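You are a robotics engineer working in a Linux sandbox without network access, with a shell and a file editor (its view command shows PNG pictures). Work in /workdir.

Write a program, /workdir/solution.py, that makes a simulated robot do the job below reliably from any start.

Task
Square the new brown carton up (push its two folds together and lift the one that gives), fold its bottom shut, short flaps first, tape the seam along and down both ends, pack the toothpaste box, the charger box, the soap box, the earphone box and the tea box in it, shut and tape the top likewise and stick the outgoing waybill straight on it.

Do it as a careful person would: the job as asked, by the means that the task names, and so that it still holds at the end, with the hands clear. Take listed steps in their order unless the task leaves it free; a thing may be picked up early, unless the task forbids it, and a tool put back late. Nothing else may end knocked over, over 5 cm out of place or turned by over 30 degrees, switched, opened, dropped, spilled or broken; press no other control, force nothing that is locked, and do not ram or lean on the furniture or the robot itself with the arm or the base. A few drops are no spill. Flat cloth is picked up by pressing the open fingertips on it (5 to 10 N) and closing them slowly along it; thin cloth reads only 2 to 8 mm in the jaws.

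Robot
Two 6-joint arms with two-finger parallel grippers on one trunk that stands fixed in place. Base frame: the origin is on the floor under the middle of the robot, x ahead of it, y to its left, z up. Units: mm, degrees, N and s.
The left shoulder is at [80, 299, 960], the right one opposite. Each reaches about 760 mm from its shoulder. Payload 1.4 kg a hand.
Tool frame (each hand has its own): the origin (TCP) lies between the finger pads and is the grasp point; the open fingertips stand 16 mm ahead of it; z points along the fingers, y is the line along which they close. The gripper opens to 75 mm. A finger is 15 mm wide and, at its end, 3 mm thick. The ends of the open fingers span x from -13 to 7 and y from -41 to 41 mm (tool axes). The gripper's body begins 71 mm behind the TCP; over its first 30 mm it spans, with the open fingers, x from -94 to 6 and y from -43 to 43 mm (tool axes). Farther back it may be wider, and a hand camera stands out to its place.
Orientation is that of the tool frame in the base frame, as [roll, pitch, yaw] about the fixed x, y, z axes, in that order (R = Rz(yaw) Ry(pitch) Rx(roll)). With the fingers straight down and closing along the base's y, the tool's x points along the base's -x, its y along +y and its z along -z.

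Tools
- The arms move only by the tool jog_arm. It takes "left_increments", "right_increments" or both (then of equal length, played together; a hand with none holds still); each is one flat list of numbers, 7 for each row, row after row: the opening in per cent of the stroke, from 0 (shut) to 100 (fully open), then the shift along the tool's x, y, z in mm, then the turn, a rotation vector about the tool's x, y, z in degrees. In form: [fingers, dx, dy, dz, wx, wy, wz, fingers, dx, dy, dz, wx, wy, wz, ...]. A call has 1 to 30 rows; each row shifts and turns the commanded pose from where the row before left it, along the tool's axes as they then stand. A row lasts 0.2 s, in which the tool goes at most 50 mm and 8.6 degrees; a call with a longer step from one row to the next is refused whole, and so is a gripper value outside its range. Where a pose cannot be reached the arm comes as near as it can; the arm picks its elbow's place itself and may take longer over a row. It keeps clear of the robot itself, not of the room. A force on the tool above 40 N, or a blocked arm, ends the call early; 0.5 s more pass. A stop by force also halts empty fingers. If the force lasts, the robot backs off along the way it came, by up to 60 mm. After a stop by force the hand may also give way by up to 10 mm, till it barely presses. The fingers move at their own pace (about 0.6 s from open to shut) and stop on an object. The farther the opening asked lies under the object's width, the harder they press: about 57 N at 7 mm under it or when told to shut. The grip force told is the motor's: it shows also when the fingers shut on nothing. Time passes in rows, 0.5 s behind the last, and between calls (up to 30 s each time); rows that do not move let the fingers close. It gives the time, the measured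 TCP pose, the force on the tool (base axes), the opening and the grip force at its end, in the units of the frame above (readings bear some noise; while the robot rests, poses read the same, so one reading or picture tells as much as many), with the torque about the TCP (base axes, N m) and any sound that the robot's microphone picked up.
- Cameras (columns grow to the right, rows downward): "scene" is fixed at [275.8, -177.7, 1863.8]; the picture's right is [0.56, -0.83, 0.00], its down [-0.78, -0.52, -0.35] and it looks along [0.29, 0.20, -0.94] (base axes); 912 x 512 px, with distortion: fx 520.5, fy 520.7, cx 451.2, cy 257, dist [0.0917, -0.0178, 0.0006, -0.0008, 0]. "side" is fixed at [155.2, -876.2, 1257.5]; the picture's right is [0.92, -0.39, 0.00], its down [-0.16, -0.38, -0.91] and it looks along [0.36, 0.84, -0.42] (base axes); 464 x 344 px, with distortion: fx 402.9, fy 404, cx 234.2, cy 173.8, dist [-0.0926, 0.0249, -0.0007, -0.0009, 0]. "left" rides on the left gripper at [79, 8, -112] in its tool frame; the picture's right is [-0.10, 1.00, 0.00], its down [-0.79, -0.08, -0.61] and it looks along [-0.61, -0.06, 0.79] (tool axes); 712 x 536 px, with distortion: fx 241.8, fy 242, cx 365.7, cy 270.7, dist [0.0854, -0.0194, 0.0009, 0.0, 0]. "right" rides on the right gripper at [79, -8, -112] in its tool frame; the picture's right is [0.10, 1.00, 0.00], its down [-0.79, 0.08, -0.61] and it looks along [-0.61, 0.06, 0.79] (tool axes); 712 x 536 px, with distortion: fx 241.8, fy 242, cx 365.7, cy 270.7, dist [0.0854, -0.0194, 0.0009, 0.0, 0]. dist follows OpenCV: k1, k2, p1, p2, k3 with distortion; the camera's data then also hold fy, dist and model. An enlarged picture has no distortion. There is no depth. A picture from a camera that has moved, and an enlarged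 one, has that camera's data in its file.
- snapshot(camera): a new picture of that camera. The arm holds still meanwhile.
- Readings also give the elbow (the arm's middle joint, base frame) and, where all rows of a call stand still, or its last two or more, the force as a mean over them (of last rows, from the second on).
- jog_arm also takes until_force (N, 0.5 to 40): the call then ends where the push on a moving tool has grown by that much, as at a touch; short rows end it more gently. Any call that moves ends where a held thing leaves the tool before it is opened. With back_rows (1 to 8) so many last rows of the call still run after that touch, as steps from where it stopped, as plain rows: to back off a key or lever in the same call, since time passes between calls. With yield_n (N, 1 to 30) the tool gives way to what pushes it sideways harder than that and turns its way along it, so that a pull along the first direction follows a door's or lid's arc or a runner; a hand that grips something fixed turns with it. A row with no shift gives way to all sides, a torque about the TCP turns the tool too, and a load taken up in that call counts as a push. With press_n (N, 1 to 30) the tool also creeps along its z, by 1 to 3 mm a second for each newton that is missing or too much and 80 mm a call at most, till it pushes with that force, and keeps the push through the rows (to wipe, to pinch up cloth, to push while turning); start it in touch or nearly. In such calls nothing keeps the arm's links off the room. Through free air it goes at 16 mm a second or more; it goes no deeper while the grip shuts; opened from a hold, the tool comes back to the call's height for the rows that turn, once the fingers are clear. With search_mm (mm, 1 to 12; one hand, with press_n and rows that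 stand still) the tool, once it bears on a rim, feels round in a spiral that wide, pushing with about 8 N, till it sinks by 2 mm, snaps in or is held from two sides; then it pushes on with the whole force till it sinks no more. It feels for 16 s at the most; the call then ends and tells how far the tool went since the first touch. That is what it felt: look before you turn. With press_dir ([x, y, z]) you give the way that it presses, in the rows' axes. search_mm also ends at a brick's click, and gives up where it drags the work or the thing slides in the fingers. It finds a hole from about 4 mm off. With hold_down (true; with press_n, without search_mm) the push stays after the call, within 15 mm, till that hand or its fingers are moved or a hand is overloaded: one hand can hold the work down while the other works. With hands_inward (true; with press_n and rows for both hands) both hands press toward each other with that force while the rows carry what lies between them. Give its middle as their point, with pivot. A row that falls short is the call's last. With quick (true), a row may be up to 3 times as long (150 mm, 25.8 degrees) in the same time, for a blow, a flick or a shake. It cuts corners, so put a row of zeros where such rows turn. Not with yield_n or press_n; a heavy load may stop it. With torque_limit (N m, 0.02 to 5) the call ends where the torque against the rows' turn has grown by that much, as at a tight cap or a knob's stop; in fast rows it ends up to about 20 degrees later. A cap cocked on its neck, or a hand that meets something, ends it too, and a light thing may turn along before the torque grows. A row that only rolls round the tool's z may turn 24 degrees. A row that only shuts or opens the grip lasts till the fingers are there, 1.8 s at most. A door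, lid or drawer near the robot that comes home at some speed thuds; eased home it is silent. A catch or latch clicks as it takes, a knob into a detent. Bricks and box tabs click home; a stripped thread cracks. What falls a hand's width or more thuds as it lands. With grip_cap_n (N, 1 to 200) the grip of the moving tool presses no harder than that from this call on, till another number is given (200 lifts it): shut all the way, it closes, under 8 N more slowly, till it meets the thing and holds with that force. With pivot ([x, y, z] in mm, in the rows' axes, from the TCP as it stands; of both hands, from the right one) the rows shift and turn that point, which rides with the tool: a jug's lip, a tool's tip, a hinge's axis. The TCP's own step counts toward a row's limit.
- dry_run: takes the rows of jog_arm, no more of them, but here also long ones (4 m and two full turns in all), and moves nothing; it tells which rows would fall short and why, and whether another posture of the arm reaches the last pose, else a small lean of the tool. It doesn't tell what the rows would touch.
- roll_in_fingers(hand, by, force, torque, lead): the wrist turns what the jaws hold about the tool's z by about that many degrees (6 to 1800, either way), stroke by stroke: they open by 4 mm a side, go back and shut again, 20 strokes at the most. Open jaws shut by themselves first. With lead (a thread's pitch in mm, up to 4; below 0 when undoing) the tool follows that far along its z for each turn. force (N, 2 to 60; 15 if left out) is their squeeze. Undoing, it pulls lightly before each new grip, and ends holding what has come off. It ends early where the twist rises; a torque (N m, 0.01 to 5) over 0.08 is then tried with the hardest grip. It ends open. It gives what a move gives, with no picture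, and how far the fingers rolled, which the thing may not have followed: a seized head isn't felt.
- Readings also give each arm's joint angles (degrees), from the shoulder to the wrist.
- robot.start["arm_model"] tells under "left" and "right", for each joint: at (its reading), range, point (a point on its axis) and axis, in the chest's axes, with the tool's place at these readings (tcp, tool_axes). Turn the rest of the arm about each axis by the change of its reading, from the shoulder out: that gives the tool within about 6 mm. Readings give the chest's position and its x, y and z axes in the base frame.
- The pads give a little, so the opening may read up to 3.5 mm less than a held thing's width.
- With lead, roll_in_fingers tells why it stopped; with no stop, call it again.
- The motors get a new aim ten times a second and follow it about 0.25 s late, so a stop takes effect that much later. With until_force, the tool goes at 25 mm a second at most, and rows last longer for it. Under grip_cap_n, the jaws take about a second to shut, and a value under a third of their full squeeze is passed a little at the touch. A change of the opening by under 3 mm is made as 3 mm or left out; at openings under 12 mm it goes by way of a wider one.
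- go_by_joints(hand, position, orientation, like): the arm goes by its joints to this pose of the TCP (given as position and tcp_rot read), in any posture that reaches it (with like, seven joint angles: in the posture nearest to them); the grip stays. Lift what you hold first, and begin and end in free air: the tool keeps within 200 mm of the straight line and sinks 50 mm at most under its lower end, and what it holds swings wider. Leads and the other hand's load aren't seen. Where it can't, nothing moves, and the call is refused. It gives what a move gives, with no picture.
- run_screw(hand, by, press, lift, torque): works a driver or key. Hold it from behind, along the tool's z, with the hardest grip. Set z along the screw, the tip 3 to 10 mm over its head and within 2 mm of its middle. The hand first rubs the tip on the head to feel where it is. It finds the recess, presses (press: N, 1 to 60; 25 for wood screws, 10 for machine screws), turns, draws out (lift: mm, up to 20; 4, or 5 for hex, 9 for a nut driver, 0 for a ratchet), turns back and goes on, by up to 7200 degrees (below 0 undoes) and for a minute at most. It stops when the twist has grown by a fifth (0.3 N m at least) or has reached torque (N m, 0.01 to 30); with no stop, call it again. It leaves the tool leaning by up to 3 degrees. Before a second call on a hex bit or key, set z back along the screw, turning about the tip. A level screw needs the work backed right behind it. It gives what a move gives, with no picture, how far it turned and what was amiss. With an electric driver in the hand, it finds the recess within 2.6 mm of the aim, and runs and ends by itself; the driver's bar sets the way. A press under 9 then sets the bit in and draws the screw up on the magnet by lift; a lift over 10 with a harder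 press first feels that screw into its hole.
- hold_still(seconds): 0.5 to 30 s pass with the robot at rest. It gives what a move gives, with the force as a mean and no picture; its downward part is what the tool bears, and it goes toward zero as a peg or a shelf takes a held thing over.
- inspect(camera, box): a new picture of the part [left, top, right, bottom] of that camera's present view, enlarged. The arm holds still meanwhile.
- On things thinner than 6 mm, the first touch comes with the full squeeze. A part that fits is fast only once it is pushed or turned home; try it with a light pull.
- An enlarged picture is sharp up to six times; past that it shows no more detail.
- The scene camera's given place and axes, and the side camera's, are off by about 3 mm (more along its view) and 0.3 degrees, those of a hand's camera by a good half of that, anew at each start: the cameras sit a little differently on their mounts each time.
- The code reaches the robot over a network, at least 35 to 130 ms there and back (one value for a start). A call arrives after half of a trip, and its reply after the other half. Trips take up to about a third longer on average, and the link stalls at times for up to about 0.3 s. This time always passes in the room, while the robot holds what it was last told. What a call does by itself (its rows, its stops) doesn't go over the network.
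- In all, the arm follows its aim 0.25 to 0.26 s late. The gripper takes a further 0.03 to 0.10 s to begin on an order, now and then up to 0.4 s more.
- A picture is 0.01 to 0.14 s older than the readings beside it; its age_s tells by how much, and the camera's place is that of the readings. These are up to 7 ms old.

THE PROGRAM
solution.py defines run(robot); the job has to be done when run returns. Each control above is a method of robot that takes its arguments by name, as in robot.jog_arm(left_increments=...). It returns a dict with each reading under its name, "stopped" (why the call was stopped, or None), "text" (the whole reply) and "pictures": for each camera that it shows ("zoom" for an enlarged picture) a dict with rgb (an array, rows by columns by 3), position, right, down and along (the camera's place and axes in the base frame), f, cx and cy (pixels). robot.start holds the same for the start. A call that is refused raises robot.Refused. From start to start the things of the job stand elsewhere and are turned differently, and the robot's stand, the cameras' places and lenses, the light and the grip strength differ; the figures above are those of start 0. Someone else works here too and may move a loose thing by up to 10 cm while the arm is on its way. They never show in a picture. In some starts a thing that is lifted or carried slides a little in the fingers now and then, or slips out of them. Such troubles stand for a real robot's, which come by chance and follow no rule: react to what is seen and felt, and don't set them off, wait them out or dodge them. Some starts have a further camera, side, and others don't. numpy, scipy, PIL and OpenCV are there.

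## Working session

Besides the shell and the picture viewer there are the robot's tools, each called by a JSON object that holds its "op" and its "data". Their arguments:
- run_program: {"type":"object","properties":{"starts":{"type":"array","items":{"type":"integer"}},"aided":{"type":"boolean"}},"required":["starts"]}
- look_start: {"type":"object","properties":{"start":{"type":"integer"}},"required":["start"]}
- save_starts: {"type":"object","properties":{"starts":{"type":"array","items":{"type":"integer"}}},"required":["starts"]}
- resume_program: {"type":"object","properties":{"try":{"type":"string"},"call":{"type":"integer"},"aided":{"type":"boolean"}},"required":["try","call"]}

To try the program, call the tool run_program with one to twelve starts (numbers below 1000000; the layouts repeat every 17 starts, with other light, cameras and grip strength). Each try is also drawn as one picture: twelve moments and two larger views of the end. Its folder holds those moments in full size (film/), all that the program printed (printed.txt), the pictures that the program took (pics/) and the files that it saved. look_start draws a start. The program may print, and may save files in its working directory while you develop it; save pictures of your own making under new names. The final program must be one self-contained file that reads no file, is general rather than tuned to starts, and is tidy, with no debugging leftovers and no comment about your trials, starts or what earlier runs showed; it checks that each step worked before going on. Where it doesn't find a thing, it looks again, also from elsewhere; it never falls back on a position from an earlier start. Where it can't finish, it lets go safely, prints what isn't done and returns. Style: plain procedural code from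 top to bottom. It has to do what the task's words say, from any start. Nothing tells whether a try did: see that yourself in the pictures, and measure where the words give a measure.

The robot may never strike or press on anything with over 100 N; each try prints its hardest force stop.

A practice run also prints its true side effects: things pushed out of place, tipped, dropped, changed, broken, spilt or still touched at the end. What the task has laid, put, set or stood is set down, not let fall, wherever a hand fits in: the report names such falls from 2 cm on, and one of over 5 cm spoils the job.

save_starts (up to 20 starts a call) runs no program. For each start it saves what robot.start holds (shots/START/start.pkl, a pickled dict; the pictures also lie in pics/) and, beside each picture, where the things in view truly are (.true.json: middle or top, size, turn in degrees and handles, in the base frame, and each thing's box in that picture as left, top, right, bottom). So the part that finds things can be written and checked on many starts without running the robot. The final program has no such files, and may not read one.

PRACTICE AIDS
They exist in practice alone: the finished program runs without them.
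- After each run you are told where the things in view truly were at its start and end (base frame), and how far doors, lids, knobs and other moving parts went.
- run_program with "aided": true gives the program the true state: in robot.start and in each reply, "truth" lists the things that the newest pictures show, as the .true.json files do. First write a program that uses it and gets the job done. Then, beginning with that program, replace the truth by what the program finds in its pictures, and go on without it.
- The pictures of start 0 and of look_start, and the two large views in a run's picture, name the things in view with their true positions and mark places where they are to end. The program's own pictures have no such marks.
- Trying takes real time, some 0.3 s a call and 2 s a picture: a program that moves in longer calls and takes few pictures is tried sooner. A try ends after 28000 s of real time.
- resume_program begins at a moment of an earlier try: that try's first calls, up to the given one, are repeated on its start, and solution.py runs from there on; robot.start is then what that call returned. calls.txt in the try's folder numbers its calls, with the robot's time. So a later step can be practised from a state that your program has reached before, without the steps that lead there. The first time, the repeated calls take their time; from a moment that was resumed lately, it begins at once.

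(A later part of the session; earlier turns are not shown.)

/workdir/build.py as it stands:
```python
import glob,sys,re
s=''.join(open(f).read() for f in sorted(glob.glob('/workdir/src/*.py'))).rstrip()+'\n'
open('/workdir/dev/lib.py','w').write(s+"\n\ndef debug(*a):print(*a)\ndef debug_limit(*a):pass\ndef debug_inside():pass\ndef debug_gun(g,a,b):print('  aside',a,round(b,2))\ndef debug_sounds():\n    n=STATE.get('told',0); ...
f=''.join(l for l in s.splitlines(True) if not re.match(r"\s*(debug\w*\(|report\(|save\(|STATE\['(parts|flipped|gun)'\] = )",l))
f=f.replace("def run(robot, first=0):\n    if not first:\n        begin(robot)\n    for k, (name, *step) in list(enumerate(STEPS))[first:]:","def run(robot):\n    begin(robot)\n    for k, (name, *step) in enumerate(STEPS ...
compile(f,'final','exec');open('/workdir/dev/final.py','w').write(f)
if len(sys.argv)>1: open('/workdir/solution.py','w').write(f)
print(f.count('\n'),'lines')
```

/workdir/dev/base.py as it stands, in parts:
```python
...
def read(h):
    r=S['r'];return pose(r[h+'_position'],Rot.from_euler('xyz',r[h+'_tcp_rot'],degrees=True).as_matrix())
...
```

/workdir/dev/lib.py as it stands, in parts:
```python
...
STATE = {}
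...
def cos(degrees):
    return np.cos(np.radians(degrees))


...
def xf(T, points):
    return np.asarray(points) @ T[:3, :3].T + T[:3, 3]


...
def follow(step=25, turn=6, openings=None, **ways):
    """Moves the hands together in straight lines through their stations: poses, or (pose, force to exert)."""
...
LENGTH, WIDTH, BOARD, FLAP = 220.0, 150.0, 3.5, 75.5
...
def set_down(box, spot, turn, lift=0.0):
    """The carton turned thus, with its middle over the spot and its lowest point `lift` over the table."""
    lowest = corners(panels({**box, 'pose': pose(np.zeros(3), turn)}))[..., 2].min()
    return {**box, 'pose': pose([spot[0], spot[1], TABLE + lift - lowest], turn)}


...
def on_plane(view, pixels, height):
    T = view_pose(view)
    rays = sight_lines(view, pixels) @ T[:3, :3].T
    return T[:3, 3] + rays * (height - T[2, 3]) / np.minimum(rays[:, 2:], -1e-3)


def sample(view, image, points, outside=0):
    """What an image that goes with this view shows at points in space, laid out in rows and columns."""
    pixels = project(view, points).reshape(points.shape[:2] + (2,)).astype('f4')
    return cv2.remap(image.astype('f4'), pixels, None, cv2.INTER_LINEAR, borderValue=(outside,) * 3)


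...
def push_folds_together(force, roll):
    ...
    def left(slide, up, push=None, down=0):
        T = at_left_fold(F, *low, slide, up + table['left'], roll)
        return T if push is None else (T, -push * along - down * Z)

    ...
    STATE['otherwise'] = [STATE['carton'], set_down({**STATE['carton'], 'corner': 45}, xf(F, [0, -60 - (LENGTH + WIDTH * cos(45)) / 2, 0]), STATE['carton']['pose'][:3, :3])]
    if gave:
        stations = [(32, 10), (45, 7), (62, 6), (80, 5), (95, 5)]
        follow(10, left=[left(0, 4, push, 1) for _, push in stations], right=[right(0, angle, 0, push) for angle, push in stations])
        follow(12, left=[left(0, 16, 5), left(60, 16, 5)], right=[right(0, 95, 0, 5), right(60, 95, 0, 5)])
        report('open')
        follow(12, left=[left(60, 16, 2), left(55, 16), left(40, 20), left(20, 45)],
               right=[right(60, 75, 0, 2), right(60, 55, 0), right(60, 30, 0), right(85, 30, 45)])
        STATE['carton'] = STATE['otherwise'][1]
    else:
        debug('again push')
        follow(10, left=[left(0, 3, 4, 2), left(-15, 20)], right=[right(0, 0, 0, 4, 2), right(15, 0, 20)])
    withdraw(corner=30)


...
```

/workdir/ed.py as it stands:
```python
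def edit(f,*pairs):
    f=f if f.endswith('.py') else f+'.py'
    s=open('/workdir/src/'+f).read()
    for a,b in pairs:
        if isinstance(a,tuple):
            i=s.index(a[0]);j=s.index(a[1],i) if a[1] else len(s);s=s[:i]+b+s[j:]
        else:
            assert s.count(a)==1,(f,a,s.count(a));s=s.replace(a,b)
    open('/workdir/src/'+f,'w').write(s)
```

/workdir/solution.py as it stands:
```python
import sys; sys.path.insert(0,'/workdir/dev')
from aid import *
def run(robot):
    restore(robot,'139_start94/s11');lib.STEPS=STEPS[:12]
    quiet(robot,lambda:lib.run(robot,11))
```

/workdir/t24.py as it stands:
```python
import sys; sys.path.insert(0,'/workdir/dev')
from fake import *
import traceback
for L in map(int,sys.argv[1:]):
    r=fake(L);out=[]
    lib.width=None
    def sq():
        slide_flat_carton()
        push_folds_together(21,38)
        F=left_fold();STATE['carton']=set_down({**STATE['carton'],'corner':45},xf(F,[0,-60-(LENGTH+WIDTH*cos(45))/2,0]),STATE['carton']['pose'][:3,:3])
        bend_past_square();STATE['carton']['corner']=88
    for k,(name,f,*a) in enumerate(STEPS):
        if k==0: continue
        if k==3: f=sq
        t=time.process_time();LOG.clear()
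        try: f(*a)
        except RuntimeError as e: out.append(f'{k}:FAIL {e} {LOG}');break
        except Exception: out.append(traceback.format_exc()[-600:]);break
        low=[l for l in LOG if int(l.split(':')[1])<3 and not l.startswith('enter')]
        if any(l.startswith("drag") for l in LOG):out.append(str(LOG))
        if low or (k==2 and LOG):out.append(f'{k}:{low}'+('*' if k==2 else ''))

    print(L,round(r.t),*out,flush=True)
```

```bash
cd /workdir && sed -n 1735,2120p dev/final.py
```

```text
def end_for_end(T):
    return T @ pose(np.zeros(3), rot(Z, 180))


def change(A, B):
    return np.linalg.norm(B[:2, 3] - A[:2, 3]) + abs(wrap(heading(B[:3, 0]) - heading(A[:3, 0])))


def search_near(name, views):
    """Looks for a thing round its known place. Tells how well it is seen, and where."""
    old = THINGS[name]
    if name in BOXES:
        T = match_print(name, views[0], old, 130, range(0, 360, 6), 2)[1]
        match, T = match_print(name, views[0], T, 4, range(-4, 5), 0.8)
        score, T = match - 0.25, T if T[:3, 0] @ old[:3, 0] > 0 else end_for_end(T)
    else:
        score, T = search(name, views, old[:2, 3], (130, 130), heading(old[:3, 0]) + np.arange(-48, 49, 12))
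    return score, T


def find_thing(name, hand):
    """Finds a thing exactly with a hand's camera. While it is not seen, searches the whole table and looks from elsewhere."""
    for choice in range(4):
        middle = corners(bulk(name, THINGS[name])).mean((0, 1))
        views = look_from(hand, middle, (260, 300, 340), surroundings(), choice)
        score, T = search_near(name, views) if views else (0, None)
        if score > 0.44 - 0.02 * choice or score > 0.35 and change(THINGS[name], T) < 18:
            THINGS[name] = T
            return
        park(hand)
        views.append(look('scene'))
        look_round(views, surroundings())
        THINGS[name] = (search_print if name in BOXES and choice != 1 else search_table)(name, views)[1]
    fail(f'the {name} is not to be seen')


def held_balls(name, grip):
    """Balls, in the tool's frame, that fill a thing held thus."""
    balls = []
    for middle, _, half in bulk(name, np.eye(4)):
        radius = min(half[1], half[2]) + 2
        counts = np.ceil(half[:2] / radius).astype(int)
        xs, ys = (np.linspace(-1, 1, count) * max(side - radius, 0) for count, side in zip(counts, half))
        balls += [(*xf(inv(grip), middle + [x, y, 0]), radius) for x in xs for y in ys]
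    return np.array(balls)


def holds(hand, name):
    return abs(finger_gap(hand) + 0.5 - SHAPES[name][0]['size'][1]) < 6


def looks_alike(name, earlier, view):
    """Tells whether two close pictures agree, as far as they show it, on the pattern of a thing's top where it should lie."""
    patterns = []
    for seen, rim_width in ((earlier, 6), (view, 12)):
        rows = []
        for part in SHAPES[name][:2]:
            reach = [np.arange(-size // 2 - rim_width, size // 2 + rim_width) for size in (part['size'][0], max(SHAPES[name][-1]['size'][1], part['size'][1]))]
            points = grid(THINGS[name] @ shift(*part['at'], part['size'][2]), *reach)
            image, shown = sample(seen, tint(seen).transpose(1, 2, 0), points) * np.float32([2, 2, 1]), grow(unhidden(seen, points) > 0.01, -4)
            rows.append(np.dstack([(cv2.GaussianBlur(image, (0, 0), 1.5) - cv2.GaussianBlur(image, (0, 0), 5)) * shown[..., None], shown]))
        patterns.append(rows)
    sums = sum(np.array([cv2.matchTemplate(*map(np.ascontiguousarray, pair), cv2.TM_CCORR) for pair in (
        (b[..., :3], a[..., :3]), (b[..., 3], (a[..., :3] ** 2).sum(2)), ((b[..., :3] ** 2).sum(2), a[..., 3]))]) for a, b in zip(*patterns))
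    return sums[1].max() < 6 or np.max(sums[0] / np.sqrt(sums[1] * sums[2] + 1)) > 0.35


def reach_round(hand, name, grip, wary):
    """Lowers the open fingers round a thing. Tells whether they got there; when wary, also whether it has stayed in its place."""
    view = look(hand)
    score, T = search_near(name, [view, look('scene')])
    if change(THINGS[name], T) < 15 and score > 0.3:
        THINGS[name] = T
    elif wary:
        return False
    low = THINGS[name] @ grip
    for height in (48, 20, 0):
        follow(12 if height > 20 else 8, **{hand: blend(low, lifted(hand, 85, low), height / 85, TIP)})
        if off_aim(hand)[2] <= 8 or STATE['reply'][hand + '_contact_force'][2] < 7:
            settle(hand, within=9 if height == 20 else 1.5)
        if height < 48 and off_aim(hand)[2] > 8:
            return False
        if height != 20:
            earlier, view = view, look(hand)
            if wary and not looks_alike(name, earlier, view):
                return False
    return True


def pick(hand, name, best_grip, opening=100):
    """Takes a thing by the grip that suits where it lies, and lifts it. Gives that grip, in the thing's frame."""
    for attempt in range(6):
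        before = THINGS[name]
        if attempt == 2:
            for other in [other for other in BOXES if other in THINGS and other != name]:
                if apart(bulk(other, THINGS[other]), bulk(name, before)) < 110:
                    find_thing(other, hand)
        find_thing(name, hand)
        wary = attempt == 0 or change(before, THINGS[name]) > 15
        grip = best_grip()
        travel(hand, lifted(hand, 85, THINGS[name] @ grip), surroundings(), opening)
        if reach_round(hand, name, grip, wary):
            fingers(5, **{hand: 0})
            if holds(hand, name):
                weight, centre = WEIGHTS[name]
                ARM[hand].update(held=held_balls(name, grip), weight=[(weight * Z, xf(inv(grip), centre))], load=(name, THINGS.pop(name), grip))
                follow(12, **{hand: lifted(hand, 70)})
                return grip
            fingers(4, **{hand: opening})
        follow(15, **{hand: lifted(hand, 85, THINGS[name] @ grip)})
    return fail(f'the {name} cannot be gripped')


def let_go(hand, opening):
    ARM[hand].update(held=None, load=None, weight=[], point=TIP, trim=np.zeros(6))
    send({hand: [command(hand, ARM[hand]['q'])] * 2})
    fingers(4, **{hand: opening})


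def put(hand, name, T, grip):
    """Sets the held thing down on the table at T."""
    travel(hand, lifted(hand, 60, T @ grip), surroundings())
    settle(hand)
    follow(8, **{hand: T @ grip})
    let_go(hand, min(90, finger_gap(hand) / 0.75 + 40))
    THINGS[name] = T
    follow(15, **{hand: lifted(hand, 85)})


# ---------------------------------------------------------------- taping

ROLLER = np.array([230.0, -34, 28])
TAIL = 43      # the tape goes this far down the ends; from top and bottom it then nearly meets
TAPE_WAY = [(-160, -TAIL, 0), (-125, 0, 0), (-100, 12, 3), (-30, 12, 20), (40, 12, 35), (110, 12, 50), (137, -10, 54), (126, -TAIL, 54), (200, 15, 30)]


def gun_grip(slant, reverse):
    """On the handle, as near to the roll as the fingers' sloping backs allow."""
    along = 42 if reverse else min(42, 23 + slant)
    return pose([along, 0, 25 if reverse else 30], rot(Y, -slant) @ lean(spin=180 * reverse))


def carrying_grip(*places):
    slants = range(40, 0, -5)
    scores = rate('right', [[up @ T @ gun_grip(slant, False) for T in places for up in (np.eye(4), shift(z=85))] for slant in slants],
                  surroundings('gun'), 60)
    return gun_grip(choose('take the gun', slants, np.minimum(scores, 12)), False)


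def gun_at(s, z, tilt):
    """The gun with its roller at s along the seam and z over the lid, its handle tilted forward from upright."""
    return STATE['carton']['pose'] @ placed([s, 0, z + LID], rot(Y, tilt) @ np.array([-Z, -X, Y]).T, ROLLER)


def gun_stand():
    """A free place where the gun can be put with one grip and taken with the reverse one, which taping needs."""
    site = work_site()
    box = [block([*site[:2] - [10, 8], TABLE], site[2], [LENGTH + 50, WIDTH + 50, 320])]
    feeder = bulk('feeder', THINGS['feeder'])
    places = [pose([x, y, TABLE], rot(Z, yaw)) for x in range(220, 561, 10) for y in range(-480, -139, 20)
              for yaw in (*range(-110, -39, 10), *range(40, 111, 10))]
    scores = np.full(len(places), 20.0)
    for grip, later in ((carrying_grip(THINGS['gun']), []), (gun_grip(0, True), box), (gun_grip(20, True), box)):
        scores = np.minimum(scores, rate('right', [[T @ grip, shift(z=85) @ T @ grip] for T in places], surroundings('gun') + later, 60))
    for k in np.flatnonzero(scores > -2):
        blocks = bulk('gun', places[k])
        x, y, _ = corners(blocks).reshape(-1, 3).T
        fingers_room = [(xf(places[k], 42 * X), places[k][:3, :3], np.array([50, 70, 0]))]
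        scores[k] = min(scores[k], apart(blocks, box + feeder), 5 + apart(fingers_room, feeder[1:]) / 3,
                        x.min() - STATE['front'] + 45, y.min() - THINGS['feeder'][1, 3] + 80)
        scores[k] += 0.1 * min(apart(blocks, box), 60)
    return choose('turn the gun', places, scores)


def move_gun(goal):
    grip = pick('right', 'gun', lambda: carrying_grip(THINGS['gun'], goal), 75)
    put('right', 'gun', goal, grip)


def take_gun():
    """Takes the gun from its stand in the reverse grip."""
    def best_grip():
        grips = [gun_grip(slant, True) for slant in range(0, 26, 5)]
        return choose('hold the gun', grips, np.minimum(
            rate('right', [[THINGS['gun'] @ grip] for grip in grips], surroundings('gun'), 60) + 15,
            rate('right', [[gun_at(*at) @ grip for at in TAPE_WAY] for grip in grips], ROOM + STATE['walls'], 22)))

    if STATE['retries'] and change(THINGS['gun'], STATE['stand']) > 20:
        move_gun(STATE['stand'])
    grip = pick('right', 'gun', best_grip, 75)
    ARM['right']['point'] = xf(inv(grip), ROLLER)
    return grip


def hold_seam():
    """Presses both long flaps shut with the left hand's open fingers."""
    C = STATE['carton']['pose']

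    def above(tilt, height):
        return C @ placed([45, 0, LID + 5 + height], lean(180, tilt), TIP)

    tilts = (30, 35, 40, 45)
    tilt = choose('hold the seam', tilts, rate('left', [[above(t, 0), above(t, 60)] for t in tilts], surroundings('carton'), 55) + np.array(tilts) / 2)
    travel('left', above(tilt, 60), surroundings(), 70)
    settle('left')
    if carton_moved():
        return hold_seam()
    follow(8, left=[above(tilt, 35), (above(tilt, 15), -9 * Z), (above(tilt, 0), -18 * Z)])
    STATE['carton'] = with_folds(STATE['carton'], (2, 3), 90)


def hold_lid(grip):
    """Moves the left hand to the lid's far edge, out of the gun's way, and holds the carton down there."""
    C = STATE['carton']['pose']
    other = as_obstacle('right', posture('right', np.array([gun_at(*at) @ grip for at in TAPE_WAY[3:]])), 22, ARM['right']['held'])
    places = [C @ placed([s, -66, LID + 3], lean(towards, tilt, spin), TIP) for s in (-20, 20, 60)
              for towards in range(60, 151, 15) for tilt in (25, 35, 45) for spin in range(-180, 180, 30)]
    T = choose('hold the lid', places, rate('left', [[T, shift(z=45) @ T] for T in places], surroundings('carton'), 0, None, other))
    follow(10, left=[ARM['left']['aim'], lifted('left', 14), lifted('left', 50, pose(40 * C[:3, 0]) @ ARM['left']['aim'])])
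    travel('left', shift(z=45) @ T, surroundings(), 0)
    settle('left')
    follow(8, left=[T, (T, -14 * Z)])


def seen_aside(grip):
    """How far aside of where the grip should have it the scene camera sees the orange band on the gun's roll and roller, and how clearly."""
    G = where('right') @ inv(grip)
    view = look('scene', xf(G, [170, 0, 28]), 140)
    facing = heading(xf(inv(G), view_pose(view)[:3, 3]) - ROLLER)
    lines = np.array([middle + radius * rot(Z, facing + angle) @ X for middle, radius in (([*SHAPES['gun'][1]['at'], 28], 54), (ROLLER, 12))
                      for angle in range(-50, 51, 10)])
    warmth = sample(view, np.clip(tint(view)[0] - tint(view)[1], 0, 1.1), xf(G, lines[:, None] + np.arange(-66, 67)[:, None] * Z))
    steps = cv2.blur(warmth[:, 4:] - warmth[:, :-4], (3, 1))
    band = np.sqrt(np.maximum(steps[:, :-48], 0) * np.maximum(-steps[:, 48:], 0)).mean(0)
    return np.argmax(band) - 40, band.max()


def lay_tape(grip):
    """Rolls the tape up the right end, along the seam and down the left end, and cuts it. It sticks only right on the seam."""
    C = STATE['carton']['pose']

    def roll(s, z, tilt, inward=0, down=0, gain=0.7):
        force = C[:3, :3] @ [inward, 0, -down]
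        ARM['right']['point'] = xf(inv(grip), ROLLER)
        follow(8, 3, right=(gun_at(s, z, tilt) @ grip, force), left=(ARM['left']['aim'], ARM['left']['force'] * Z - 0.5 * force * [1, 1, 0]))
        trim('right', unit(force) if force.any() else None, gain)
        s, side, z = xf(inv(C) @ where('right'), ARM['right']['point'])
        return s, z - LID

    def give_up(why):
        roll(-165, -TAIL, 0, gain=0)
        follow(10, left=[ARM['left']['aim'], lifted('left', 60)])
        STATE['carton'] = with_folds(STATE['carton'], (2, 3), 53)
        fail(why)

    travel('right', gun_at(-165, -TAIL, 0) @ grip, surroundings())
    settle('right')
    aside, clear = seen_aside(grip)
    if (clear < 0.13 or abs(aside) > 16) and STATE['retries'] < 3:
        give_up('the gun has slid in the fingers')
    grip, start = shift(z=-aside * (clear > 0.08)) @ grip, len(STATE['heard'])
    for s, push in ((-150, 0), (-140, 0), (-125, 2), (-123, 5), (-121, 6.5), (-119, 8)):
        wall = roll(s, -TAIL, 0, push)[0]
        if push >= 5 and heard('rip', start):
            break
    else:
        give_up('the tape does not stick')
    for z, push in ((-28, 5), (-14, 4), (0, 2.5), (8, 2), (14, 2), (20, 2), (26, 2)):
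        s, height = roll(wall, z, 0, push, gain=0.5)
        if s > wall + 7:
            break
    s = max(s, wall + 20)
    roll(s, height, 2, gain=0)
    roll(s + 3, 15, 3, down=4, gain=0.5)
    top = roll(s + 6, 15, 4, down=8, gain=0.5)[1]
    for s in np.arange(s + 26, -29, 22):
        top = roll(s, top, (s + 115) / 5, down=8)[1]
    hold_lid(grip)
    for k, s in enumerate(np.linspace(s, 95, 6)[1:]):
        if k % 2 == 0:
            aside, clear = seen_aside(grip)
            grip = shift(z=-aside * (clear > 0.18)) @ grip
        top = roll(s, top, (s + 115) / 4.3, down=8)[1]
    roll(108, top, 52, down=5, gain=0.5)
    roll(114, top, 52, down=1, gain=0.3)
    for s, z in ((128, 0), (138, -12), (138, -27), (129, -29)):
        roll(s, top + z, 54, gain=0.4)
    end = len(STATE['heard'])
    roll(125, top - 29, 54, -2, gain=0.4)
    wall = roll(124, top - 29, 54, -5, gain=0.4)[0]
    for z in (-39, -48, -TAIL - 10, -TAIL - 10, -TAIL - 10):
        wall, height = roll(wall, top + z, 54, -5, gain=0.6)
        if height < top - TAIL - 7:
            break
    whole = heard('rip', end) and not heard('snap', start) and height < top - TAIL
    relax('right')
    for at in ((wall + 8, height + 3, 54), (150, -35, 45), (185, -15, 35), (200, 15, 30), (200, 50, 30)):
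        roll(*at, gain=0)
    follow(10, left=[ARM['left']['aim'], lifted('left', 60)])
    if not whole:
        fail('the tape does not run from end to end')


def tape_seam():
    grip = take_gun()
    hold_seam()
    lay_tape(grip)
    park('left')
    put('right', 'gun', STATE['stand'], grip)
    park('right')
    find_carton(corner=3)


# ---------------------------------------------------------------- packing

# Where each box goes: along the carton, across it, and how high above its floor. The left short flap keeps room to be bent in.
SLOTS = {'toothpaste box': (-20, -37, 0), 'charger box': (7, 31, 0), 'soap box': (-65, 31, 0),
         'earphone box': (-56, 34, 30), 'tea box': (-20, -33, 34)}
PACKING_LEAN = 12


def box_grip(name, along, slant, spin, roll=0):
    """Across a box, in its frame. Rolled fingers go as deep as the table lets the lower one."""
    height = SHAPES[name][0]['size'][2]
    return placed([along, 0, max(height - 27 + abs(slant) / 3, 3 + 35 * abs(sin(roll)) + 8 * abs(sin(slant)))],
                  rot(X, roll) @ rot(Y, -slant) @ lean(spin=spin), TIP)


def in_slot(name):
    """The box as it is set down in the carton, leaning towards the middle, where the hand has room."""
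    s, y, z = SLOTS[name]
    lift = SHAPES[name][0]['size'][1] / 2 * sin(PACKING_LEAN)
    return STATE['carton']['pose'] @ pose([s, y, z + lift - HALF_HEIGHT[0]], rot(X, PACKING_LEAN * np.sign(y)))


def packing_grips(name):
    """The grips on a box, and how much room each leaves the hand in the carton."""
    length, width, _ = SHAPES[name][0]['size']
    grips = np.array([box_grip(name, along, slant, spin) for along in np.linspace(-1, 1, 11) * min(length / 2 - (5.5 if SLOTS[name][0] > 0 else 9), 32)
                      for slant in np.arange(-22.5, 23, 2.5) for spin in (0, 180)])
    ways = [[in_slot(name) @ grip, shift(z=25) @ in_slot(name) @ grip] for grip in grips]
    return grips, rate('left', ways, ROOM + panels(STATE['carton'])[:8], width + 8) - np.abs(grips[:, 0, 3]) / 20


def taking(name, T, grips):
    """How well the left hand gets at a box that lies at T with each of these grips, from either end."""
    poses = np.concatenate([T @ grips, end_for_end(T) @ grips])
    scores = rate('left', np.stack([poses, lifted('left', 60, poses)], 1), surroundings(name), 75)
    return np.minimum(scores, 9 + 1.5 * clearance('left', posture('left', poses), on_table(name), 75)).reshape(2, -1)


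def best_of(what, name, grips, scores):
    """The best grip on a box; the box's known pose is turned end for end where that suits it."""
    both = overall(taking(name, THINGS[name], grips), scores)
    end, k = choose(what, list(np.ndindex(both.shape)), both.ravel())
    THINGS[name] = end_for_end(THINGS[name]) if end else THINGS[name]
    return grips[k]


def drag_nearer(name, grips):
    """Presses on a box that the fingers cannot get round, and drags it to where they can."""
    find_thing(name, 'left')
    T = THINGS[name]
    top = xf(T, [0, 0, SHAPES[name][0]['size'][2]])
    away = heading(top - JOINTS['left'][0][0])
    others = on_table(name) + [footprint(STATE['carton'])]
    moves = [pose(-far * rot(Z, away + aside) @ X) for far in (45, 80) for aside in range(-180, 180, 24)]
    move = choose('drag a box', moves, [40 + overall(taking(name, move @ T, grips[::3]).max(), 10 + apart(
        bulk(name, move @ T) + bulk(name, blend(T, move @ T, 0.5)), others)) for move in moves])
    presses = [placed(top, lean(away + aside, tilt, spin), TIP) for aside in (-20, 0, 20) for tilt in range(0, 71, 10) for spin in (-90, 0, 90)]
    press = choose('press on a box', presses, overall(rate('left', [[shift(z=25) @ P, P, move @ P] for P in presses], surroundings(name), 0))
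                   - [4 * P[2, 2] for P in presses])
    travel('left', shift(z=25) @ press, surroundings(), 0)
    settle('left')
    follow(6, left=(shift(z=-8) @ press, -5 * Z))
    press = shift(z=min(off_aim('left')[2] - 8, 6)) @ press
    follow(8, left=[(press, -5 * Z), (move @ press, 2.5 * unit(move[:3, 3]) - 5 * Z), move @ press, lifted('left', 30, move @ press)])
    THINGS[name] = move @ T
    find_thing(name, 'left')


def bring_near(name):
    """Moves a box that lies awkwardly to a free place from which it can be packed."""
    options = [(slant, spin, roll) for slant in range(-60, 61, 10) for spin in (0, 180) for roll in range(-12, 13, 4)]
    grips = np.array([box_grip(name, 0, *option) for option in options])
```

```bash
cd /workdir && sed -n 2120,2487p dev/final.py
```

```text
    grips = np.array([box_grip(name, 0, *option) for option in options])
    for _ in range(3):
        if taking(name, THINGS[name], grips).max() < 4:
            drag_nearer(name, grips)
    grip = pick('left', name, lambda: best_of('fetch a box', name, grips, [12 - abs(roll) / 3 - abs(slant) / 30 for slant, _, roll in options]))
    slant, spin, roll = options[int(np.argmin(np.abs(grips - grip).sum((1, 2))))]
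    level = box_grip(name, 0, slant, spin, roll / 2)
    grips, scores = packing_grips(name)
    places = [pose([x, y, TABLE], rot(Z, yaw)) for x in range(int(STATE['front']) + 45, 581, 25)
              for y in range(220, int(STATE['left']) - 55, 25) for yaw in range(0, 360, 30)]
    fits = rate('left', [[T @ level, lifted('left', 60, T @ level), T @ grips[np.argmax(scores)]] for T in places], surroundings(), 75)
    for k in np.flatnonzero(fits > -2):
        blocks = bulk(name, places[k])
        edge = corners(blocks)[..., 0].min() - STATE['front']
        fits[k] = overall(fits[k], room_for(blocks) - 12, apart(blocks, working_room() + [footprint(STATE['carton'])]), edge)
    put('left', name, choose('put a box down', places, fits), level)
    park('left')


def clear_room():
    for name in BOXES:
        if apart(bulk(name, THINGS[name]), working_room()) < -8:
            bring_near(name)


def way_in(low, gap):
    """Poses, from above the flaps down to this one, that keep the hand and the box clear of the carton."""
    C, way = STATE['carton']['pose'], [low]
    steps = [(tilt, along) for tilt in range(0, 16, 3) for along in range(-18, 19, 6)]
    for rise in (30, 35, 35, 35, 35, 40):
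        body = xf(way[-1], [0, 0, -100])
        tries = np.array([placed(body + C[:3, :3] @ [along, 0, rise], rot(C[:3, 1], tilt) @ way[-1][:3, :3], [0, 0, -100]) for tilt, along in steps])
        scores = np.minimum(rate('left', tries[:, None], ROOM + panels(STATE['carton'])[:8], gap, ARM['left']['held']), 16)
        way.append(choose('enter the carton', tries, scores - [tilt / 6 + abs(along) / 12 for tilt, along in steps]))
    return way[::-1]


def lower_in(way):
    """Lowers the held box along its way. When it or the hand comes to rest on something too high, tries again a little aside."""
    stations, start = [blend(A, B, t) for A, B in zip(way, way[1:]) for t in (0, 0.5)] + way[-1:], 1
    for k, aside in enumerate((0 * X, 7 * X, -7 * X, 6 * Y, -6 * Y, 0 * X)):
        poses = list(pose(STATE['carton']['pose'][:3, :3] @ aside) @ stations)
        for n in range(start, len(poses)):
            follow(9 if n < 11 else 6, 4, left=poses[n])
            if off_aim('left')[2] > (10 if n < 9 else 12 + 6 * k):
                break
            if n in (2, 4, 8, 10) and off_aim('left')[2] < 12:
                settle('left', within=2.5)
        else:
            return poses[::2]
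        relax('left')
        start = max(n - 6, 0)
        follow(10, 4, left=poses[start:n + 1][::-1])
    return fail('a box does not go into the carton')


def shove_on(y):
    """Pushes the box that has just been set down on to the left, where the hand has no room to bring it.

    It slides only if its far end already lies on the left bottom flap, whose edge makes a step in the floor.
    """
    way = [STATE['carton']['pose'] @ placed([s, y, z - HALF_HEIGHT[0]], rot(X, 14) @ rot(Y, -slant) @ lean(spin=180), TIP)
           for s, z, slant in ((-32, 54, -14), (-58, 52, -27), (-58, 18, -27), (-42, 18, -18), (-26, 18, -9))]
    follow(8, 4, left=way[0])
    follow(8, 4, {'left': 33}, left=way[1])
    settle('left', within=2.5)
    follow(8, 4, left=way[2:])
    trim('left', gain=0.7, turning=False)
    follow(left=way[-1])
    relax('left')
    follow(8, 4, left=[way[3], way[0]])


def pack_box(name):
    if name not in THINGS:
        return
    true_up(40)
    grips, scores = packing_grips(name)
    find_thing(name, 'left')
    if np.minimum(taking(name, THINGS[name], grips), scores).max() < min(8, scores.max() - 2):
        bring_near(name)
    grip = pick('left', name, lambda: best_of('pack a box', name, grips, scores))
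    gap = SHAPES[name][0]['size'][1] + 9
    way = way_in(in_slot(name) @ grip, gap)
    travel('left', way[0], surroundings())
    settle('left')
    way = lower_in(way)
    let_go('left', gap / 0.75)
    if name == 'charger box':
        shove_on(SLOTS[name][1])
    follow(10, 4, left=way[-2 - (name == 'charger box')::-1])
    withdraw()


# ---------------------------------------------------------------- the waybill
# Its frame lies in its middle: x points from the end that overhangs the feeder to the other one.

LABEL = np.array([47.0, 30, 0])
PINCH = np.array([-33.0, 0, 0])
FREE_LENGTH = 80.0
LAYING_DIP = 35


def label_site():
    return np.array([max(410, STATE['front'] + 125), 40, 47])


def label_place():
    """On the far long flap, beside the seam, as the card shows."""
    return STATE['carton']['pose'] @ shift(0, -38, LID)


def label_grip(skew, flip):
    return placed(PINCH - min(skew / 2.3, 20) * Y, rot(Z, skew) @ axes(X, flip * Z), TIP)


def raised(T, dip, up, ahead=0, roll=0):
    """The label with its pinched end raised and shifted from T, and its free end dipping."""
    return T @ placed(PINCH + [ahead, 0, up], rot(X, roll) @ rot(Y, dip), PINCH)


def see_label(view, T, leeway):
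    """Shifts and turns the label's pose until it fits the white patch that is seen there; None if none does."""
    def sheet(values):
        return pose(T[:3, 3] + values[:3], rot(Z, values[3]) @ T[:3, :3])

    def filled(pixels):
        return cv2.fillConvexPoly(np.zeros(light.shape, 'u1'), cv2.convexHull(pixels.astype('i4')), 1) > 0

    def cover(S):
        return filled(project(view, xf(S, CUBE * LABEL)))

    red, blue, light = tint(view)
    scale = view['lens'][0, 0] / np.linalg.norm(view_pose(view)[:3, 3] - T[:3, 3])
    paper = cover(T) & (np.hypot(red - 0.13, blue - 0.12) < 0.17) & (light > -0.3)
    if paper.sum() < 400 * scale ** 2:
        return None
    paper &= blue + light >= np.percentile((blue + light)[paper], 50)
    white = (np.hypot(red - np.median(red[paper]), blue - np.median(blue[paper])) < 0.09) & (light > -0.3)
    size = int(4 * scale) + 1
    for patch in patches(grow(grow(grow(white, size), -2 * size), size), 700 * scale ** 2):
        if np.mean(patch[cover(T)]) < 0.15:
            continue
        hull = filled(np.argwhere(patch)[:, ::-1])
        border = np.argwhere(patch & ~grow(hull, -2))[:, ::-1]
        seen = [(view, sight_lines(view, np.random.default_rng(0).permutation(border)[:200]))]
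        values, gaps = fit(lambda p: ray_gaps(seen, [(sheet(p)[:3, 3], sheet(p)[:3, :3], LABEL)]), np.zeros(4), leeway, (15, 5, 1.5))
        shared = np.sum(hull & cover(sheet(values))) / np.sum(hull | cover(sheet(values)))
        if np.mean(np.abs(gaps) < 2) > 0.6 and shared > 0.65:
            return sheet(values)
    return None


def take_label():
    """Pinches the overhanging end and peels the label off the feeder. Gives the grip, in the label's frame, and where to aim it."""
    options = [(skew, flip, dip, roll) for skew in range(-15, 61, 15) for flip in (1, -1) for dip in range(30, 66, 5) for roll in range(-40, 21, 10)]
    laying = rate('right', [[raised(label_place(), LAYING_DIP, up) @ label_grip(*o[:2]) for up in (8, 70)] for o in options], surroundings(), 10)
    cost = np.array([abs(skew) / 6 + abs(dip - 40) / 5 + abs(roll) / 4 for skew, _, dip, roll in options])

    def stations(T, skew, flip, dip, roll):
        """The hand before the pinch, in it, and as it peels."""
        back = [pose(-far * T[:3, :3] @ rot(Z, skew) @ X) for far in (35, 30, 0, 0, 0)]
        up = min(5, 14 * cos(roll) * cos(dip) / sin(dip) - 10)
        return [B @ raised(T, dip, *at, roll) @ label_grip(skew, flip) for B, at in zip(back, ((35, 0), (up, 0), (up, 0), (25, -2), (55, 5)))]

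    for _ in range(4):
        find_thing('feeder', 'right')
        T = THINGS['feeder'] @ shift(-36, 0, 75)
        taking = rate('right', [stations(T, *option) for option in options], surroundings('feeder'), 34)
        option = choose('pinch the label', options, 10 * np.minimum(taking, 3) + np.minimum(np.minimum(taking, laying), 12) + 36 - cost)
        grip = label_grip(*option[:2])
        travel('right', stations(T, *option)[0], surroundings(), 45)
        settle('right')
        T = see_label(look('right', T[:3, 3], 90), T, [15, 15, 10, 5])
        if T is None:
            continue
        way = stations(T, *option)
        for station in way[1:3]:
            follow(8, right=station)
            settle('right')
        with suppress(RuntimeError):    # the stiff end may jolt the hand
            fingers(5, right=0)
        fingers(1, right=0)
        relax('right')
        follow(6, right=way[3:] + [lifted('right', 50, way[-1])])
        ARM['right']['held'] = np.array([(*xf(inv(grip), [x, y, 0]), 16) for x in (-15, 10, 35) for y in (-15, 15)])
        aim = hang_label(grip)
        if aim is not None:
            return grip, aim
        ARM['right']['held'] = None
    fail('the waybill does not come off the feeder')


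def hang_label(grip):
    """Brings the label over its place and turns it straight. Gives that place as the arm has to aim at it, or None if no label is seen."""
    aim = label_place()
    hanging = raised(aim, LAYING_DIP + 8, 75, 18)
    travel('right', raised(aim, LAYING_DIP, 75, 18) @ grip, surroundings())
    if carton_moved():
        return hang_label(grip)
    for attempt in range(5):
        settle('right')
        T = see_label(look('scene', hanging[:3, 3], 130), hanging, [15, 15, 5, 8])
        if T is None:
            return aim if attempt else None
        if np.linalg.norm((T - hanging)[:2, 3]) < 4 and abs(wrap(heading(T[:3, 0]) - heading(hanging[:3, 0]))) < 1:
            break
        aim = blend(aim, hanging @ inv(T) @ aim, 0.8)
        follow(6, 2, right=raised(aim, LAYING_DIP, 75, 18) @ grip)
    return aim


def label_presser(ends, right_pose):
    """Gives the left hand's station for a point over the label, in the rotation that suits this stretch of it."""
    P = label_place()
    turns = [lean(heading(-P[:3, 0]) + aside, tilt, spin) for aside in range(0, 121, 10) for tilt in range(10, 46, 5) for spin in (-90, 90)]
    scores = rate('left', [[placed(xf(P, [x, y, up]), turn, TIP) for x in ends for y in (-24, 24) for up in (0, 30)] for turn in turns],
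                  surroundings('carton'), 0, None, as_obstacle('right', posture('right', right_pose), 10))
    turn = choose('press on the label', turns, overall(scores) + 20 * np.abs([P[:3, 1] @ turn[:, 0] for turn in turns]))
    return lambda x, y, up, force=np.zeros(3): (placed(xf(P, [x, y, up]), turn, TIP), force)


def lay_label():
    """Lays the label down from its free end, pins it with the left hand and draws the right fingers out."""
    if STATE['retries'] and label_on_carton() is not None:
        return
    grip, aim = take_label()
    low, along = raised(aim, LAYING_DIP, 8) @ grip, label_place()[:3, 0]
    left = label_presser((45, 4), low)
    ARM['right']['held'] = None
    for up in (50, 36, 22, 10):
        follow(5, right=raised(aim, LAYING_DIP, up, FREE_LENGTH - 1 - np.sqrt(FREE_LENGTH ** 2 - up ** 2)) @ grip)
        settle('right', within=2.5 if up > 20 else 8)
    travel('left', left(38, 0, 30)[0], surroundings(), 0)
    settle('left')
    for x in (38, 22, 6):
        follow(8, left=[ARM['left']['aim'], lifted('left', 8), left(x, 0, 8), left(x, 0, 0), left(x, 0, 0, -10 * Z)])
    relax('right')
    follow(4, openings={'right': 16}, right=[shift(z=4) @ low] * 4 + [pose(8 * Z - 35 * along) @ low, pose(30 * Z - 60 * along) @ low])
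    follow(12, left=[ARM['left']['aim'], lifted('left', 50)])
    withdraw()
    find_label()


def label_on_carton():
    return see_label(look('scene', label_place()[:3, 3], 130), label_place(), [15, 15, 1, 8])


def find_label():
    for _ in range(3):
        T = label_on_carton()
        if T is not None:
            return T
    return fail('the waybill is not seen on the carton')


def rub_label():
    """Wipes the label on in short strokes, so that a fingertip which sticks cannot drag the carton. The right hand holds that."""
    P = label_place()
    along = P[:3, 0]
    aside = xf(inv(P), find_label()[:3, 3])
    holds_at = [placed(xf(P, [-92, 0, 0]), lean(heading(along) + towards, tilt), TIP) for towards in range(-45, 46, 15) for tilt in (40, 50, 60)]
    holding = choose('hold the carton', holds_at, overall(rate('right', [[T, shift(z=30) @ T] for T in holds_at], surroundings('carton'), 0))
                     + 10 * (np.array(holds_at)[:, :3, 2] @ along))
    left = label_presser((45, -48), holding)
    bring({'left': left(43, 0, 30)[0], 'right': shift(z=30) @ holding}, 0)
    follow(8, right=[holding, (holding, -10 * Z)])

    def press(x, y):
        x, y = aside[:2] + [x, y]
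        return [ARM['left']['aim'], lifted('left', 10), left(x, y, 10), left(x, y, 0), left(x, y, 0, -6 * Z)]

    for x in (-8, -24, -40):
        follow(10, left=press(x, 0))
    for y in (0, -12, 12, -23, 23):
        for x in (-43, -1):
            follow(10, left=press(x, y) + [left(aside[0] + x + 44, aside[1] + y, 0, 4 * along - 6 * Z)])
    follow(12, left=[ARM['left']['aim'], lifted('left', 50)], right=[holding, lifted('right', 50, holding)])
    withdraw()
    if abs(wrap(heading(find_label()[:3, 0]) - seam_heading(STATE['carton']))) > 5:
        fail('the waybill does not lie straight on the carton')


# ---------------------------------------------------------------- the job

def recover():
    """Frees both hands after a trouble. What they still hold goes back where it was taken; what they lost lies somewhere below."""
    for hand in HANDS:
        if ARM[hand]['load'] and not holds(hand, ARM[hand]['load'][0]):
            name, _, grip = ARM[hand]['load']
            T = where(hand) @ inv(grip)
            if name not in BOXES or not is_upright(STATE['carton']) or apart([block(T[:3, 3], 0, [1, 1, 1])], [footprint(STATE['carton'])]) > 0:
                THINGS[name] = pose([*T[:2, 3], TABLE], rot(Z, heading(T[:3, 0])))
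            ARM[hand].update(held=None, load=None, weight=[])
        relax(hand)
    with suppress(RuntimeError):
        follow(12, **{hand: where(hand) for hand in HANDS})
    for hand in HANDS:
        with suppress(RuntimeError):
            back_off(hand)
    for hand in sorted(HANDS, key=lambda hand: bool(ARM[hand]['load'])):
        if ARM[hand]['load']:
            put(hand, *ARM[hand]['load'])
        ARM[hand].update(held=None, point=TIP)
        with suppress(RuntimeError):
            park(hand)


def attempt(step, *arguments):
    """Does a step; after a trouble, frees the hands, finds the carton again and starts the step anew."""
    for retries in range(5):
        STATE['retries'] = retries
        try:
            if retries:
                recover()
                if 'carton' in STATE:
                    withdraw((), 8)
            step(*arguments)
            return
        except (RuntimeError, STATE['robot'].Refused) as trouble:
            last = trouble
    raise last


def lay_gun_ready():
    STATE.setdefault('home', THINGS['gun'])
    STATE['stand'] = gun_stand()
    move_gun(STATE['stand'])
    park('right')


def put_gun_back():
    move_carton(label_site(), 80)
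    move_gun(STATE['home'])


STEPS = (('find the things', survey),
         ('lay the tape gun ready', lay_gun_ready),
         ('make room for the carton', clear_room),
         ('square the carton up', square_up),
         ('stand it bottom up', stand_up, 14),
         ('fold the left bottom flap', fold_left_flap),
         ('fold the right bottom flap', fold_right_flap, False),
         ('fold the long bottom flaps', fold_long_flaps),
         ('tape the bottom', tape_seam),
         ('lay the carton on its side', lay_on_side),
         ('stand it on its bottom', stand_up, 0),
         *((f'pack the {name}', pack_box, name) for name in SLOTS),
         ('fold the left top flap', fold_left_flap),
         ('fold the right top flap', fold_right_flap, True),
         ('fold the long top flaps', fold_long_flaps),
         ('tape the top', tape_seam),
         ('put the tape gun back', put_gun_back),
         ('lay the waybill on', lay_label),
         ('rub the waybill down', rub_label))


def run(robot):
    begin(robot)
    for k, (name, *step) in enumerate(STEPS):
        try:
            attempt(*step)
        except (RuntimeError, robot.Refused) as trouble:
            with suppress(RuntimeError, robot.Refused):
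                recover()
            print(f'Stopped: {trouble}. Not done:', '; '.join(name for name, *_ in STEPS[k:]))
            return
    print('Done.')
```

```bash
cd /workdir && grep -n "on_plane" -r --include=*.py . | grep -v "^./runs\|good_\|dev/lib.py\|dev/final.py\|solution.py" | head; grep -n "on_plane" -B1 -A6 src/d_see.py | head -20; awk 'length>160' dev/final.py; cat dev/aid.py | head -80
```

```text
./src/d_see.py:63:def on_plane(view, pixels, height):
./dev/oldlib.py:770:def on_plane(view, pixels, height):
./src_bak111/d_see.py:63:def on_plane(view, pixels, height):
62-
63:def on_plane(view, pixels, height):
64-    T = view_pose(view)
65-    rays = sight_lines(view, pixels) @ T[:3, :3].T
66-    return T[:3, 3] + rays * (height - T[2, 3]) / np.minimum(rays[:, 2:], -1e-3)
67-
68-
69-def sample(view, image, points, outside=0):
    STATE['otherwise'] = [STATE['carton'], set_down({**STATE['carton'], 'corner': 45}, xf(F, [0, -60 - (LENGTH + WIDTH * cos(45)) / 2, 0]), STATE['carton']['pose'][:3, :3])]
from lib import *
import lib, pickle, time
from PIL import Image
np.set_printoptions(precision=1,suppress=True,linewidth=170)
ERR16={'left':np.array([0.02,0.13,0.12,-0.37,-0.12,-0.43,-2.,0.09,-0.53]),'right':np.array([0.43,0.36,-0.42,0.25,0.94,-1.0,0.32,0.8,0.])}
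TR={}
def truths(cams=('scene','side')):
    seen={}
    for c in cams:
        try: seen.update({t['name']:t for t in STATE['robot'].snapshot(camera=c)['truth']})
        except STATE['robot'].Refused: pass
    TR.update(seen);return seen
def true_carton():
    """in the frame whose z points to the bottom end (or the top, once STATE['flipped']), x towards the left wall"""
    t=truths();n='new brown carton';get=lambda s:t.get((n+' '+s).strip())
    sides=['left','right','back','front']
    P=[get('left wall'),get('right wall'),get('back wall'),get('')]+[get(f'{s} {e} flap') for e in('bottom','top') for s in sides]
    old=STATE.get('true flaps',np.zeros(8));fl=np.array([p['now'] if p else o for p,o in zip(P[4:],old)]);STATE['true flaps']=fl
    th=P[0]['now'] if P[0] else P[1]['now'] if P[1] else 180-P[2]['now'] if P[2] else STATE.get('true corner',90.);STATE['true corner']=th
    # x to the left wall, z to the bottom: y points from the back wall to the front wall
    order=[0,1,3,2];P=[P[4*j+i] for j in range(3) for i in order];fl=fl[[0,1,3,2,4,5,7,6]]
    C=np.array([b[0] for b in panels(carton(np.eye(4),th,fl))]);k=[i for i,p in enumerate(P) if p]
    A=C[k];B=np.array([P[i]['centre'] for i in k])
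    R=Rotation.align_vectors(B-B.mean(0),A-A.mean(0))[0].as_matrix();T=pose(B.mean(0)-R@A.mean(0),R)
    if STATE.get('flipped'):T=T@pose([0,0,0],rot(X,180));th=180-th;fl=fl[[4,5,7,6,0,1,3,2]]
    return carton(T,th,fl)
def report(tag):
    if 'truth' not in STATE['reply']:return print(tag,*[off_aim(h).round().astype(int) for h in HANDS])
    try:b=true_carton()
    except Exception as e:return print(tag,'no truth')
    T=b['pose']
    print(tag,'th',round(b['corner'],1),T[:3,3].round().astype(int),'az %.0f'%heading(T[:3,0]),'xz %.0f'%(100*T[2,0]),'Z',(T[:3,2]*100).round().astype(int),'fl',b['flaps'][:4].round().astype(int),*[off_aim(h).round().astype(int) for h in HANDS],'give',*[int(np.linalg.norm(ARM[h]['sent'][:3,3]-reading(h)[:3,3])) for h in HANDS],*debug_sounds())
    return b
def fake_find():
    b=report('seen');T=b['pose'];az=heading(T[:3,0]);R=rot(Z,-az)@T[:3,:3]
    a=np.degrees(np.arctan2(R[2,1],R[1,1]));STATE['carton']=set_down(b,T[:2,3],rot(Z,az)@rot(X,90*round(a/90)));return STATE['carton']
def hook():
    lib.report=report;lib.save=save;lib.debug_gun=debug_gun;lib.debug_inside=lambda:'truth' in STATE['reply'] and inside()
def debug_gun(grip,a,b):
    t='-'
    if 'truth' in STATE['reply']:
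        C=inv(true_carton()['pose']);g=TR.get('blue tape gun');c,h=xf(C,g['centre'])[1]-1,xf(C,g['handles'][0])[1]
        t='roll %.0f roller %.0f'%(h+(c-h)*1.3,h+(c-h)*2.45)
    print('  aside',a,round(b,2),'| seen y %.0f'%(a+xf(inv(STATE['carton']['pose'])@where('right')@inv(grip),ROLLER)[1]),'true',t)
def save(name='state'):
    STATE.pop('last views',None)
    for v in STATE['whole'].values():v.pop('tint',None)
    pickle.dump((ARM,THINGS,{k:v for k,v in STATE.items() if k not in('robot','reply')}),open(name+'.pkl','wb'));print('saved',name,'at',STATE['reply']['clock'])
def restore(robot,path):
    begin(robot);hook();a,t,s=pickle.load(open('/workdir/runs/'+path+'.pkl','rb'));ARM.update(a);THINGS.update(t);STATE.update(s)
    for h in HANDS:ARM[h].setdefault('lag',np.zeros(6))
def _proj(c,P):
    q=(np.atleast_2d(P)-c['position'])@np.array([c['right'],c['down'],c['along']]).T
    return q[:,:2]/q[:,2:]*c['f']+[c['cx'],c['cy']]
def shots(name,P,r=200,cams=('side',)):
    for cam in cams:
        c=STATE.setdefault('cams',{}).get(cam)
        if c is None:c=STATE['cams'][cam]=STATE['robot'].snapshot(camera=cam)['pictures'][cam]
        u=_proj(c,P)[0];k=r*c['f']/np.linalg.norm(np.array(P)-c['position']);H,W=c['rgb'].shape[:2]
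        p=STATE['robot'].inspect(camera=cam,box=[int(v) for v in(max(0,u[0]-k),max(0,u[1]-k),min(W,u[0]+k),min(H,u[1]+k))])['pictures']['zoom']
        Image.fromarray(p['rgb']).save(f'{name}_{cam}.png')
def check_things():
    tr=truths();o=[]
    for n,T in THINGS.items():
        k={'gun':'blue tape gun','feeder':'outgoing waybill'}.get(n,n);at={'gun':[93.9,16.4,0],'feeder':[-36,0,0]}.get(n,[0,0,0])
        if k in tr:o+=[n[:5],np.r_[(xf(T,at)-tr[k]['centre'])[:2],wrap(heading(T[:,0])-tr[k]['yaw']-90*(n=='feeder'),180)].round().astype(int)]
    print(*o)
def check_gun(grip):
    g=truths(('scene','side','right')).get('blue tape gun');G=where('right')@inv(grip)
    if g:print('   gun true-model (gun axes)',G[:3,:3].T@(g['centre']-xf(G,[93.9,16.4,29])),g.get('tilt'))
def snap(name,cam):
    Image.fromarray(STATE['robot'].snapshot(camera=cam)['pictures'][cam]['rgb']).save(name+'.png')
def ends(tag='',hands=(('left',1),('right',-1))):
    C=STATE['carton']['pose']
    for hand,s in hands:
        target=xf(C,[112*s,0,20])
        turns=[lean(heading(-s*C[:3,0])+o,t,sp) for o in range(-60,61,15) for t in (30,40,50,60,70) for sp in range(-180,180,30)]
        poses=np.array([placed(target-d*R@SIGHT,R,CAMERA_AT) for R in turns for d in (200,240)])
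        sc=rate(hand,poses[:,None],surroundings(),75)
        k=np.argmax(np.minimum(sc,10)+20*((poses[:,:3,:3]@SIGHT)@(-s*C[:3,0])))
```

```bash
cd /workdir && python - <<'E'
from ed import edit
edit('d_see',(("def on_plane(view","def sample(view"),""))
edit('g_open',("    STATE['otherwise'] = [STATE['carton'], set_down({**STATE['carton'], 'corner': 45}, xf(F, [0, -60 - (LENGTH + WIDTH * cos(45)) / 2, 0]), STATE['carton']['pose'][:3, :3])]\n",
"    half_open = set_down({**STATE['carton'], 'corner': 45}, xf(F, [0, -60 - (LENGTH + WIDTH * cos(45)) / 2, 0]), STATE['carton']['pose'][:3, :3])\n    STATE['otherwise'] = [STATE['carton'], half_open]\n"),
("        STATE['carton'] = STATE['otherwise'][1]\n    else:\n        follow(10, left=[left(0, 3, 4, 2)","        STATE['carton'] = half_open\n    else:\n        follow(10, left=[left(0, 3, 4, 2)"))
s=open('build.py').read()
s=s.replace("compile(f,","f=re.sub(r'\\n{4,}','\\n\\n\\n',f)\ncompile(f,")
open('build.py','w').write(s)
E
python build.py x && grep -n "half_open" solution.py; grep -n "debug\|report\|save(\|print(" solution.py; timeout 200 python t24.py 3 | tail -5; cp solution.py cand_141.py
```

```text
2481 lines
595:def footprint(box):
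1081:def match_print(name, view, T, reach, turns, step):
1112:def search_print(name, views):
1115:    return max((match_print(name, view, middle, 330, range(0, 360, 8), 2.5) for view in views), key=lambda match: match[0])
1742:        T = match_print(name, views[0], old, 130, range(0, 360, 6), 2)[1]
1743:        match, T = match_print(name, views[0], T, 4, range(-4, 5), 0.8)
2095:    others = on_table(name) + [footprint(STATE['carton'])]
2128:        fits[k] = overall(fits[k], room_for(blocks) - 12, apart(blocks, working_room() + [footprint(STATE['carton'])]), edge)
2405:            if name not in BOXES or not is_upright(STATE['carton']) or apart([block(T[:3, 3], 0, [1, 1, 1])], [footprint(STATE['carton'])]) > 0:
2479:            print(f'Stopped: {trouble}. Not done:', '; '.join(name for name, *_ in STEPS[k:]))
2481:    print('Done.')
3 1235 2:[]* ['drag:68', 'press:30', 'fetch:10', 'put:30', 'pack:10', 'enter:11', 'enter:15', 'enter:15', 'enter:15', 'enter:14', 'enter:14']Traceback (most recent call last):
  File "<stdin>", line 3, in <module>
  File "/workdir/ed.py", line 8, in edit
    assert s.count(a)==1,(f,a,s.count(a));s=s.replace(a,b)
           ^^^^^^^^^^^^^
AssertionError: ('g_open.py', "        STATE['carton'] = STATE['otherwise'][1]\n    else:\n        follow(10, left=[left(0, 3, 4, 2)", 0)
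/workdir/dev/lib.py:428: UserWarning: Gimbal lock detected. Setting third angle to zero since it is not possible to uniquely determine all angles.
  reply = note(STATE['robot'].jog_arm(**increments, **options))
```

```bash
cd /workdir && grep -n "otherwise'\]\[1\]" -A3 src/g_open.py | head -20; cat ed.py; grep -c on_plane src/d_see.py
```

```text
136:        STATE['carton'] = STATE['otherwise'][1]
137-    else:
138-        debug('again push')
139-        follow(10, left=[left(0, 3, 4, 2), left(-15, 20)], right=[right(0, 0, 0, 4, 2), right(15, 0, 20)])
--
281:    STATE['carton'] = STATE['otherwise'][1]
282-    withdraw()
283-
284-
def edit(f,*pairs):
    f=f if f.endswith('.py') else f+'.py'
    s=open('/workdir/src/'+f).read()
    for a,b in pairs:
        if isinstance(a,tuple):
            i=s.index(a[0]);j=s.index(a[1],i) if a[1] else len(s);s=s[:i]+b+s[j:]
        else:
            assert s.count(a)==1,(f,a,s.count(a));s=s.replace(a,b)
    open('/workdir/src/'+f,'w').write(s)
0
```

```bash
cd /workdir && python - <<'E'
from ed import edit
edit('g_open',("    STATE['otherwise'] = [STATE['carton'], set_down({**STATE['carton'], 'corner': 45}, xf(F, [0, -60 - (LENGTH + WIDTH * cos(45)) / 2, 0]), STATE['carton']['pose'][:3, :3])]\n",
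"    half_open = set_down({**STATE['carton'], 'corner': 45}, xf(F, [0, -60 - (LENGTH + WIDTH * cos(45)) / 2, 0]), STATE['carton']['pose'][:3, :3])\n    STATE['otherwise'] = [STATE['carton'], half_open]\n"),
("        STATE['carton'] = STATE['otherwise'][1]\n    else:\n","        STATE['carton'] = half_open\n    else:\n"))
s=open('build.py').read()
s=s.replace("compile(f,","f=re.sub(r'\\n{4,}','\\n\\n\\n',f)\ncompile(f,")
open('build.py','w').write(s)
E
python build.py x && grep -n "half_open" solution.py; timeout 200 python t24.py 5 2>/dev/null | tail -5; cp solution.py cand_141.py
```

```text
2480 lines
1348:    half_open = set_down({**STATE['carton'], 'corner': 45}, xf(F, [0, -60 - (LENGTH + WIDTH * cos(45)) / 2, 0]), STATE['carton']['pose'][:3, :3])
1349:    STATE['otherwise'] = [STATE['carton'], half_open]
1356:        STATE['carton'] = half_open
5 1224 1:['take:-0', 'take:-0'] 2:[]* 20:['take:-0']
```

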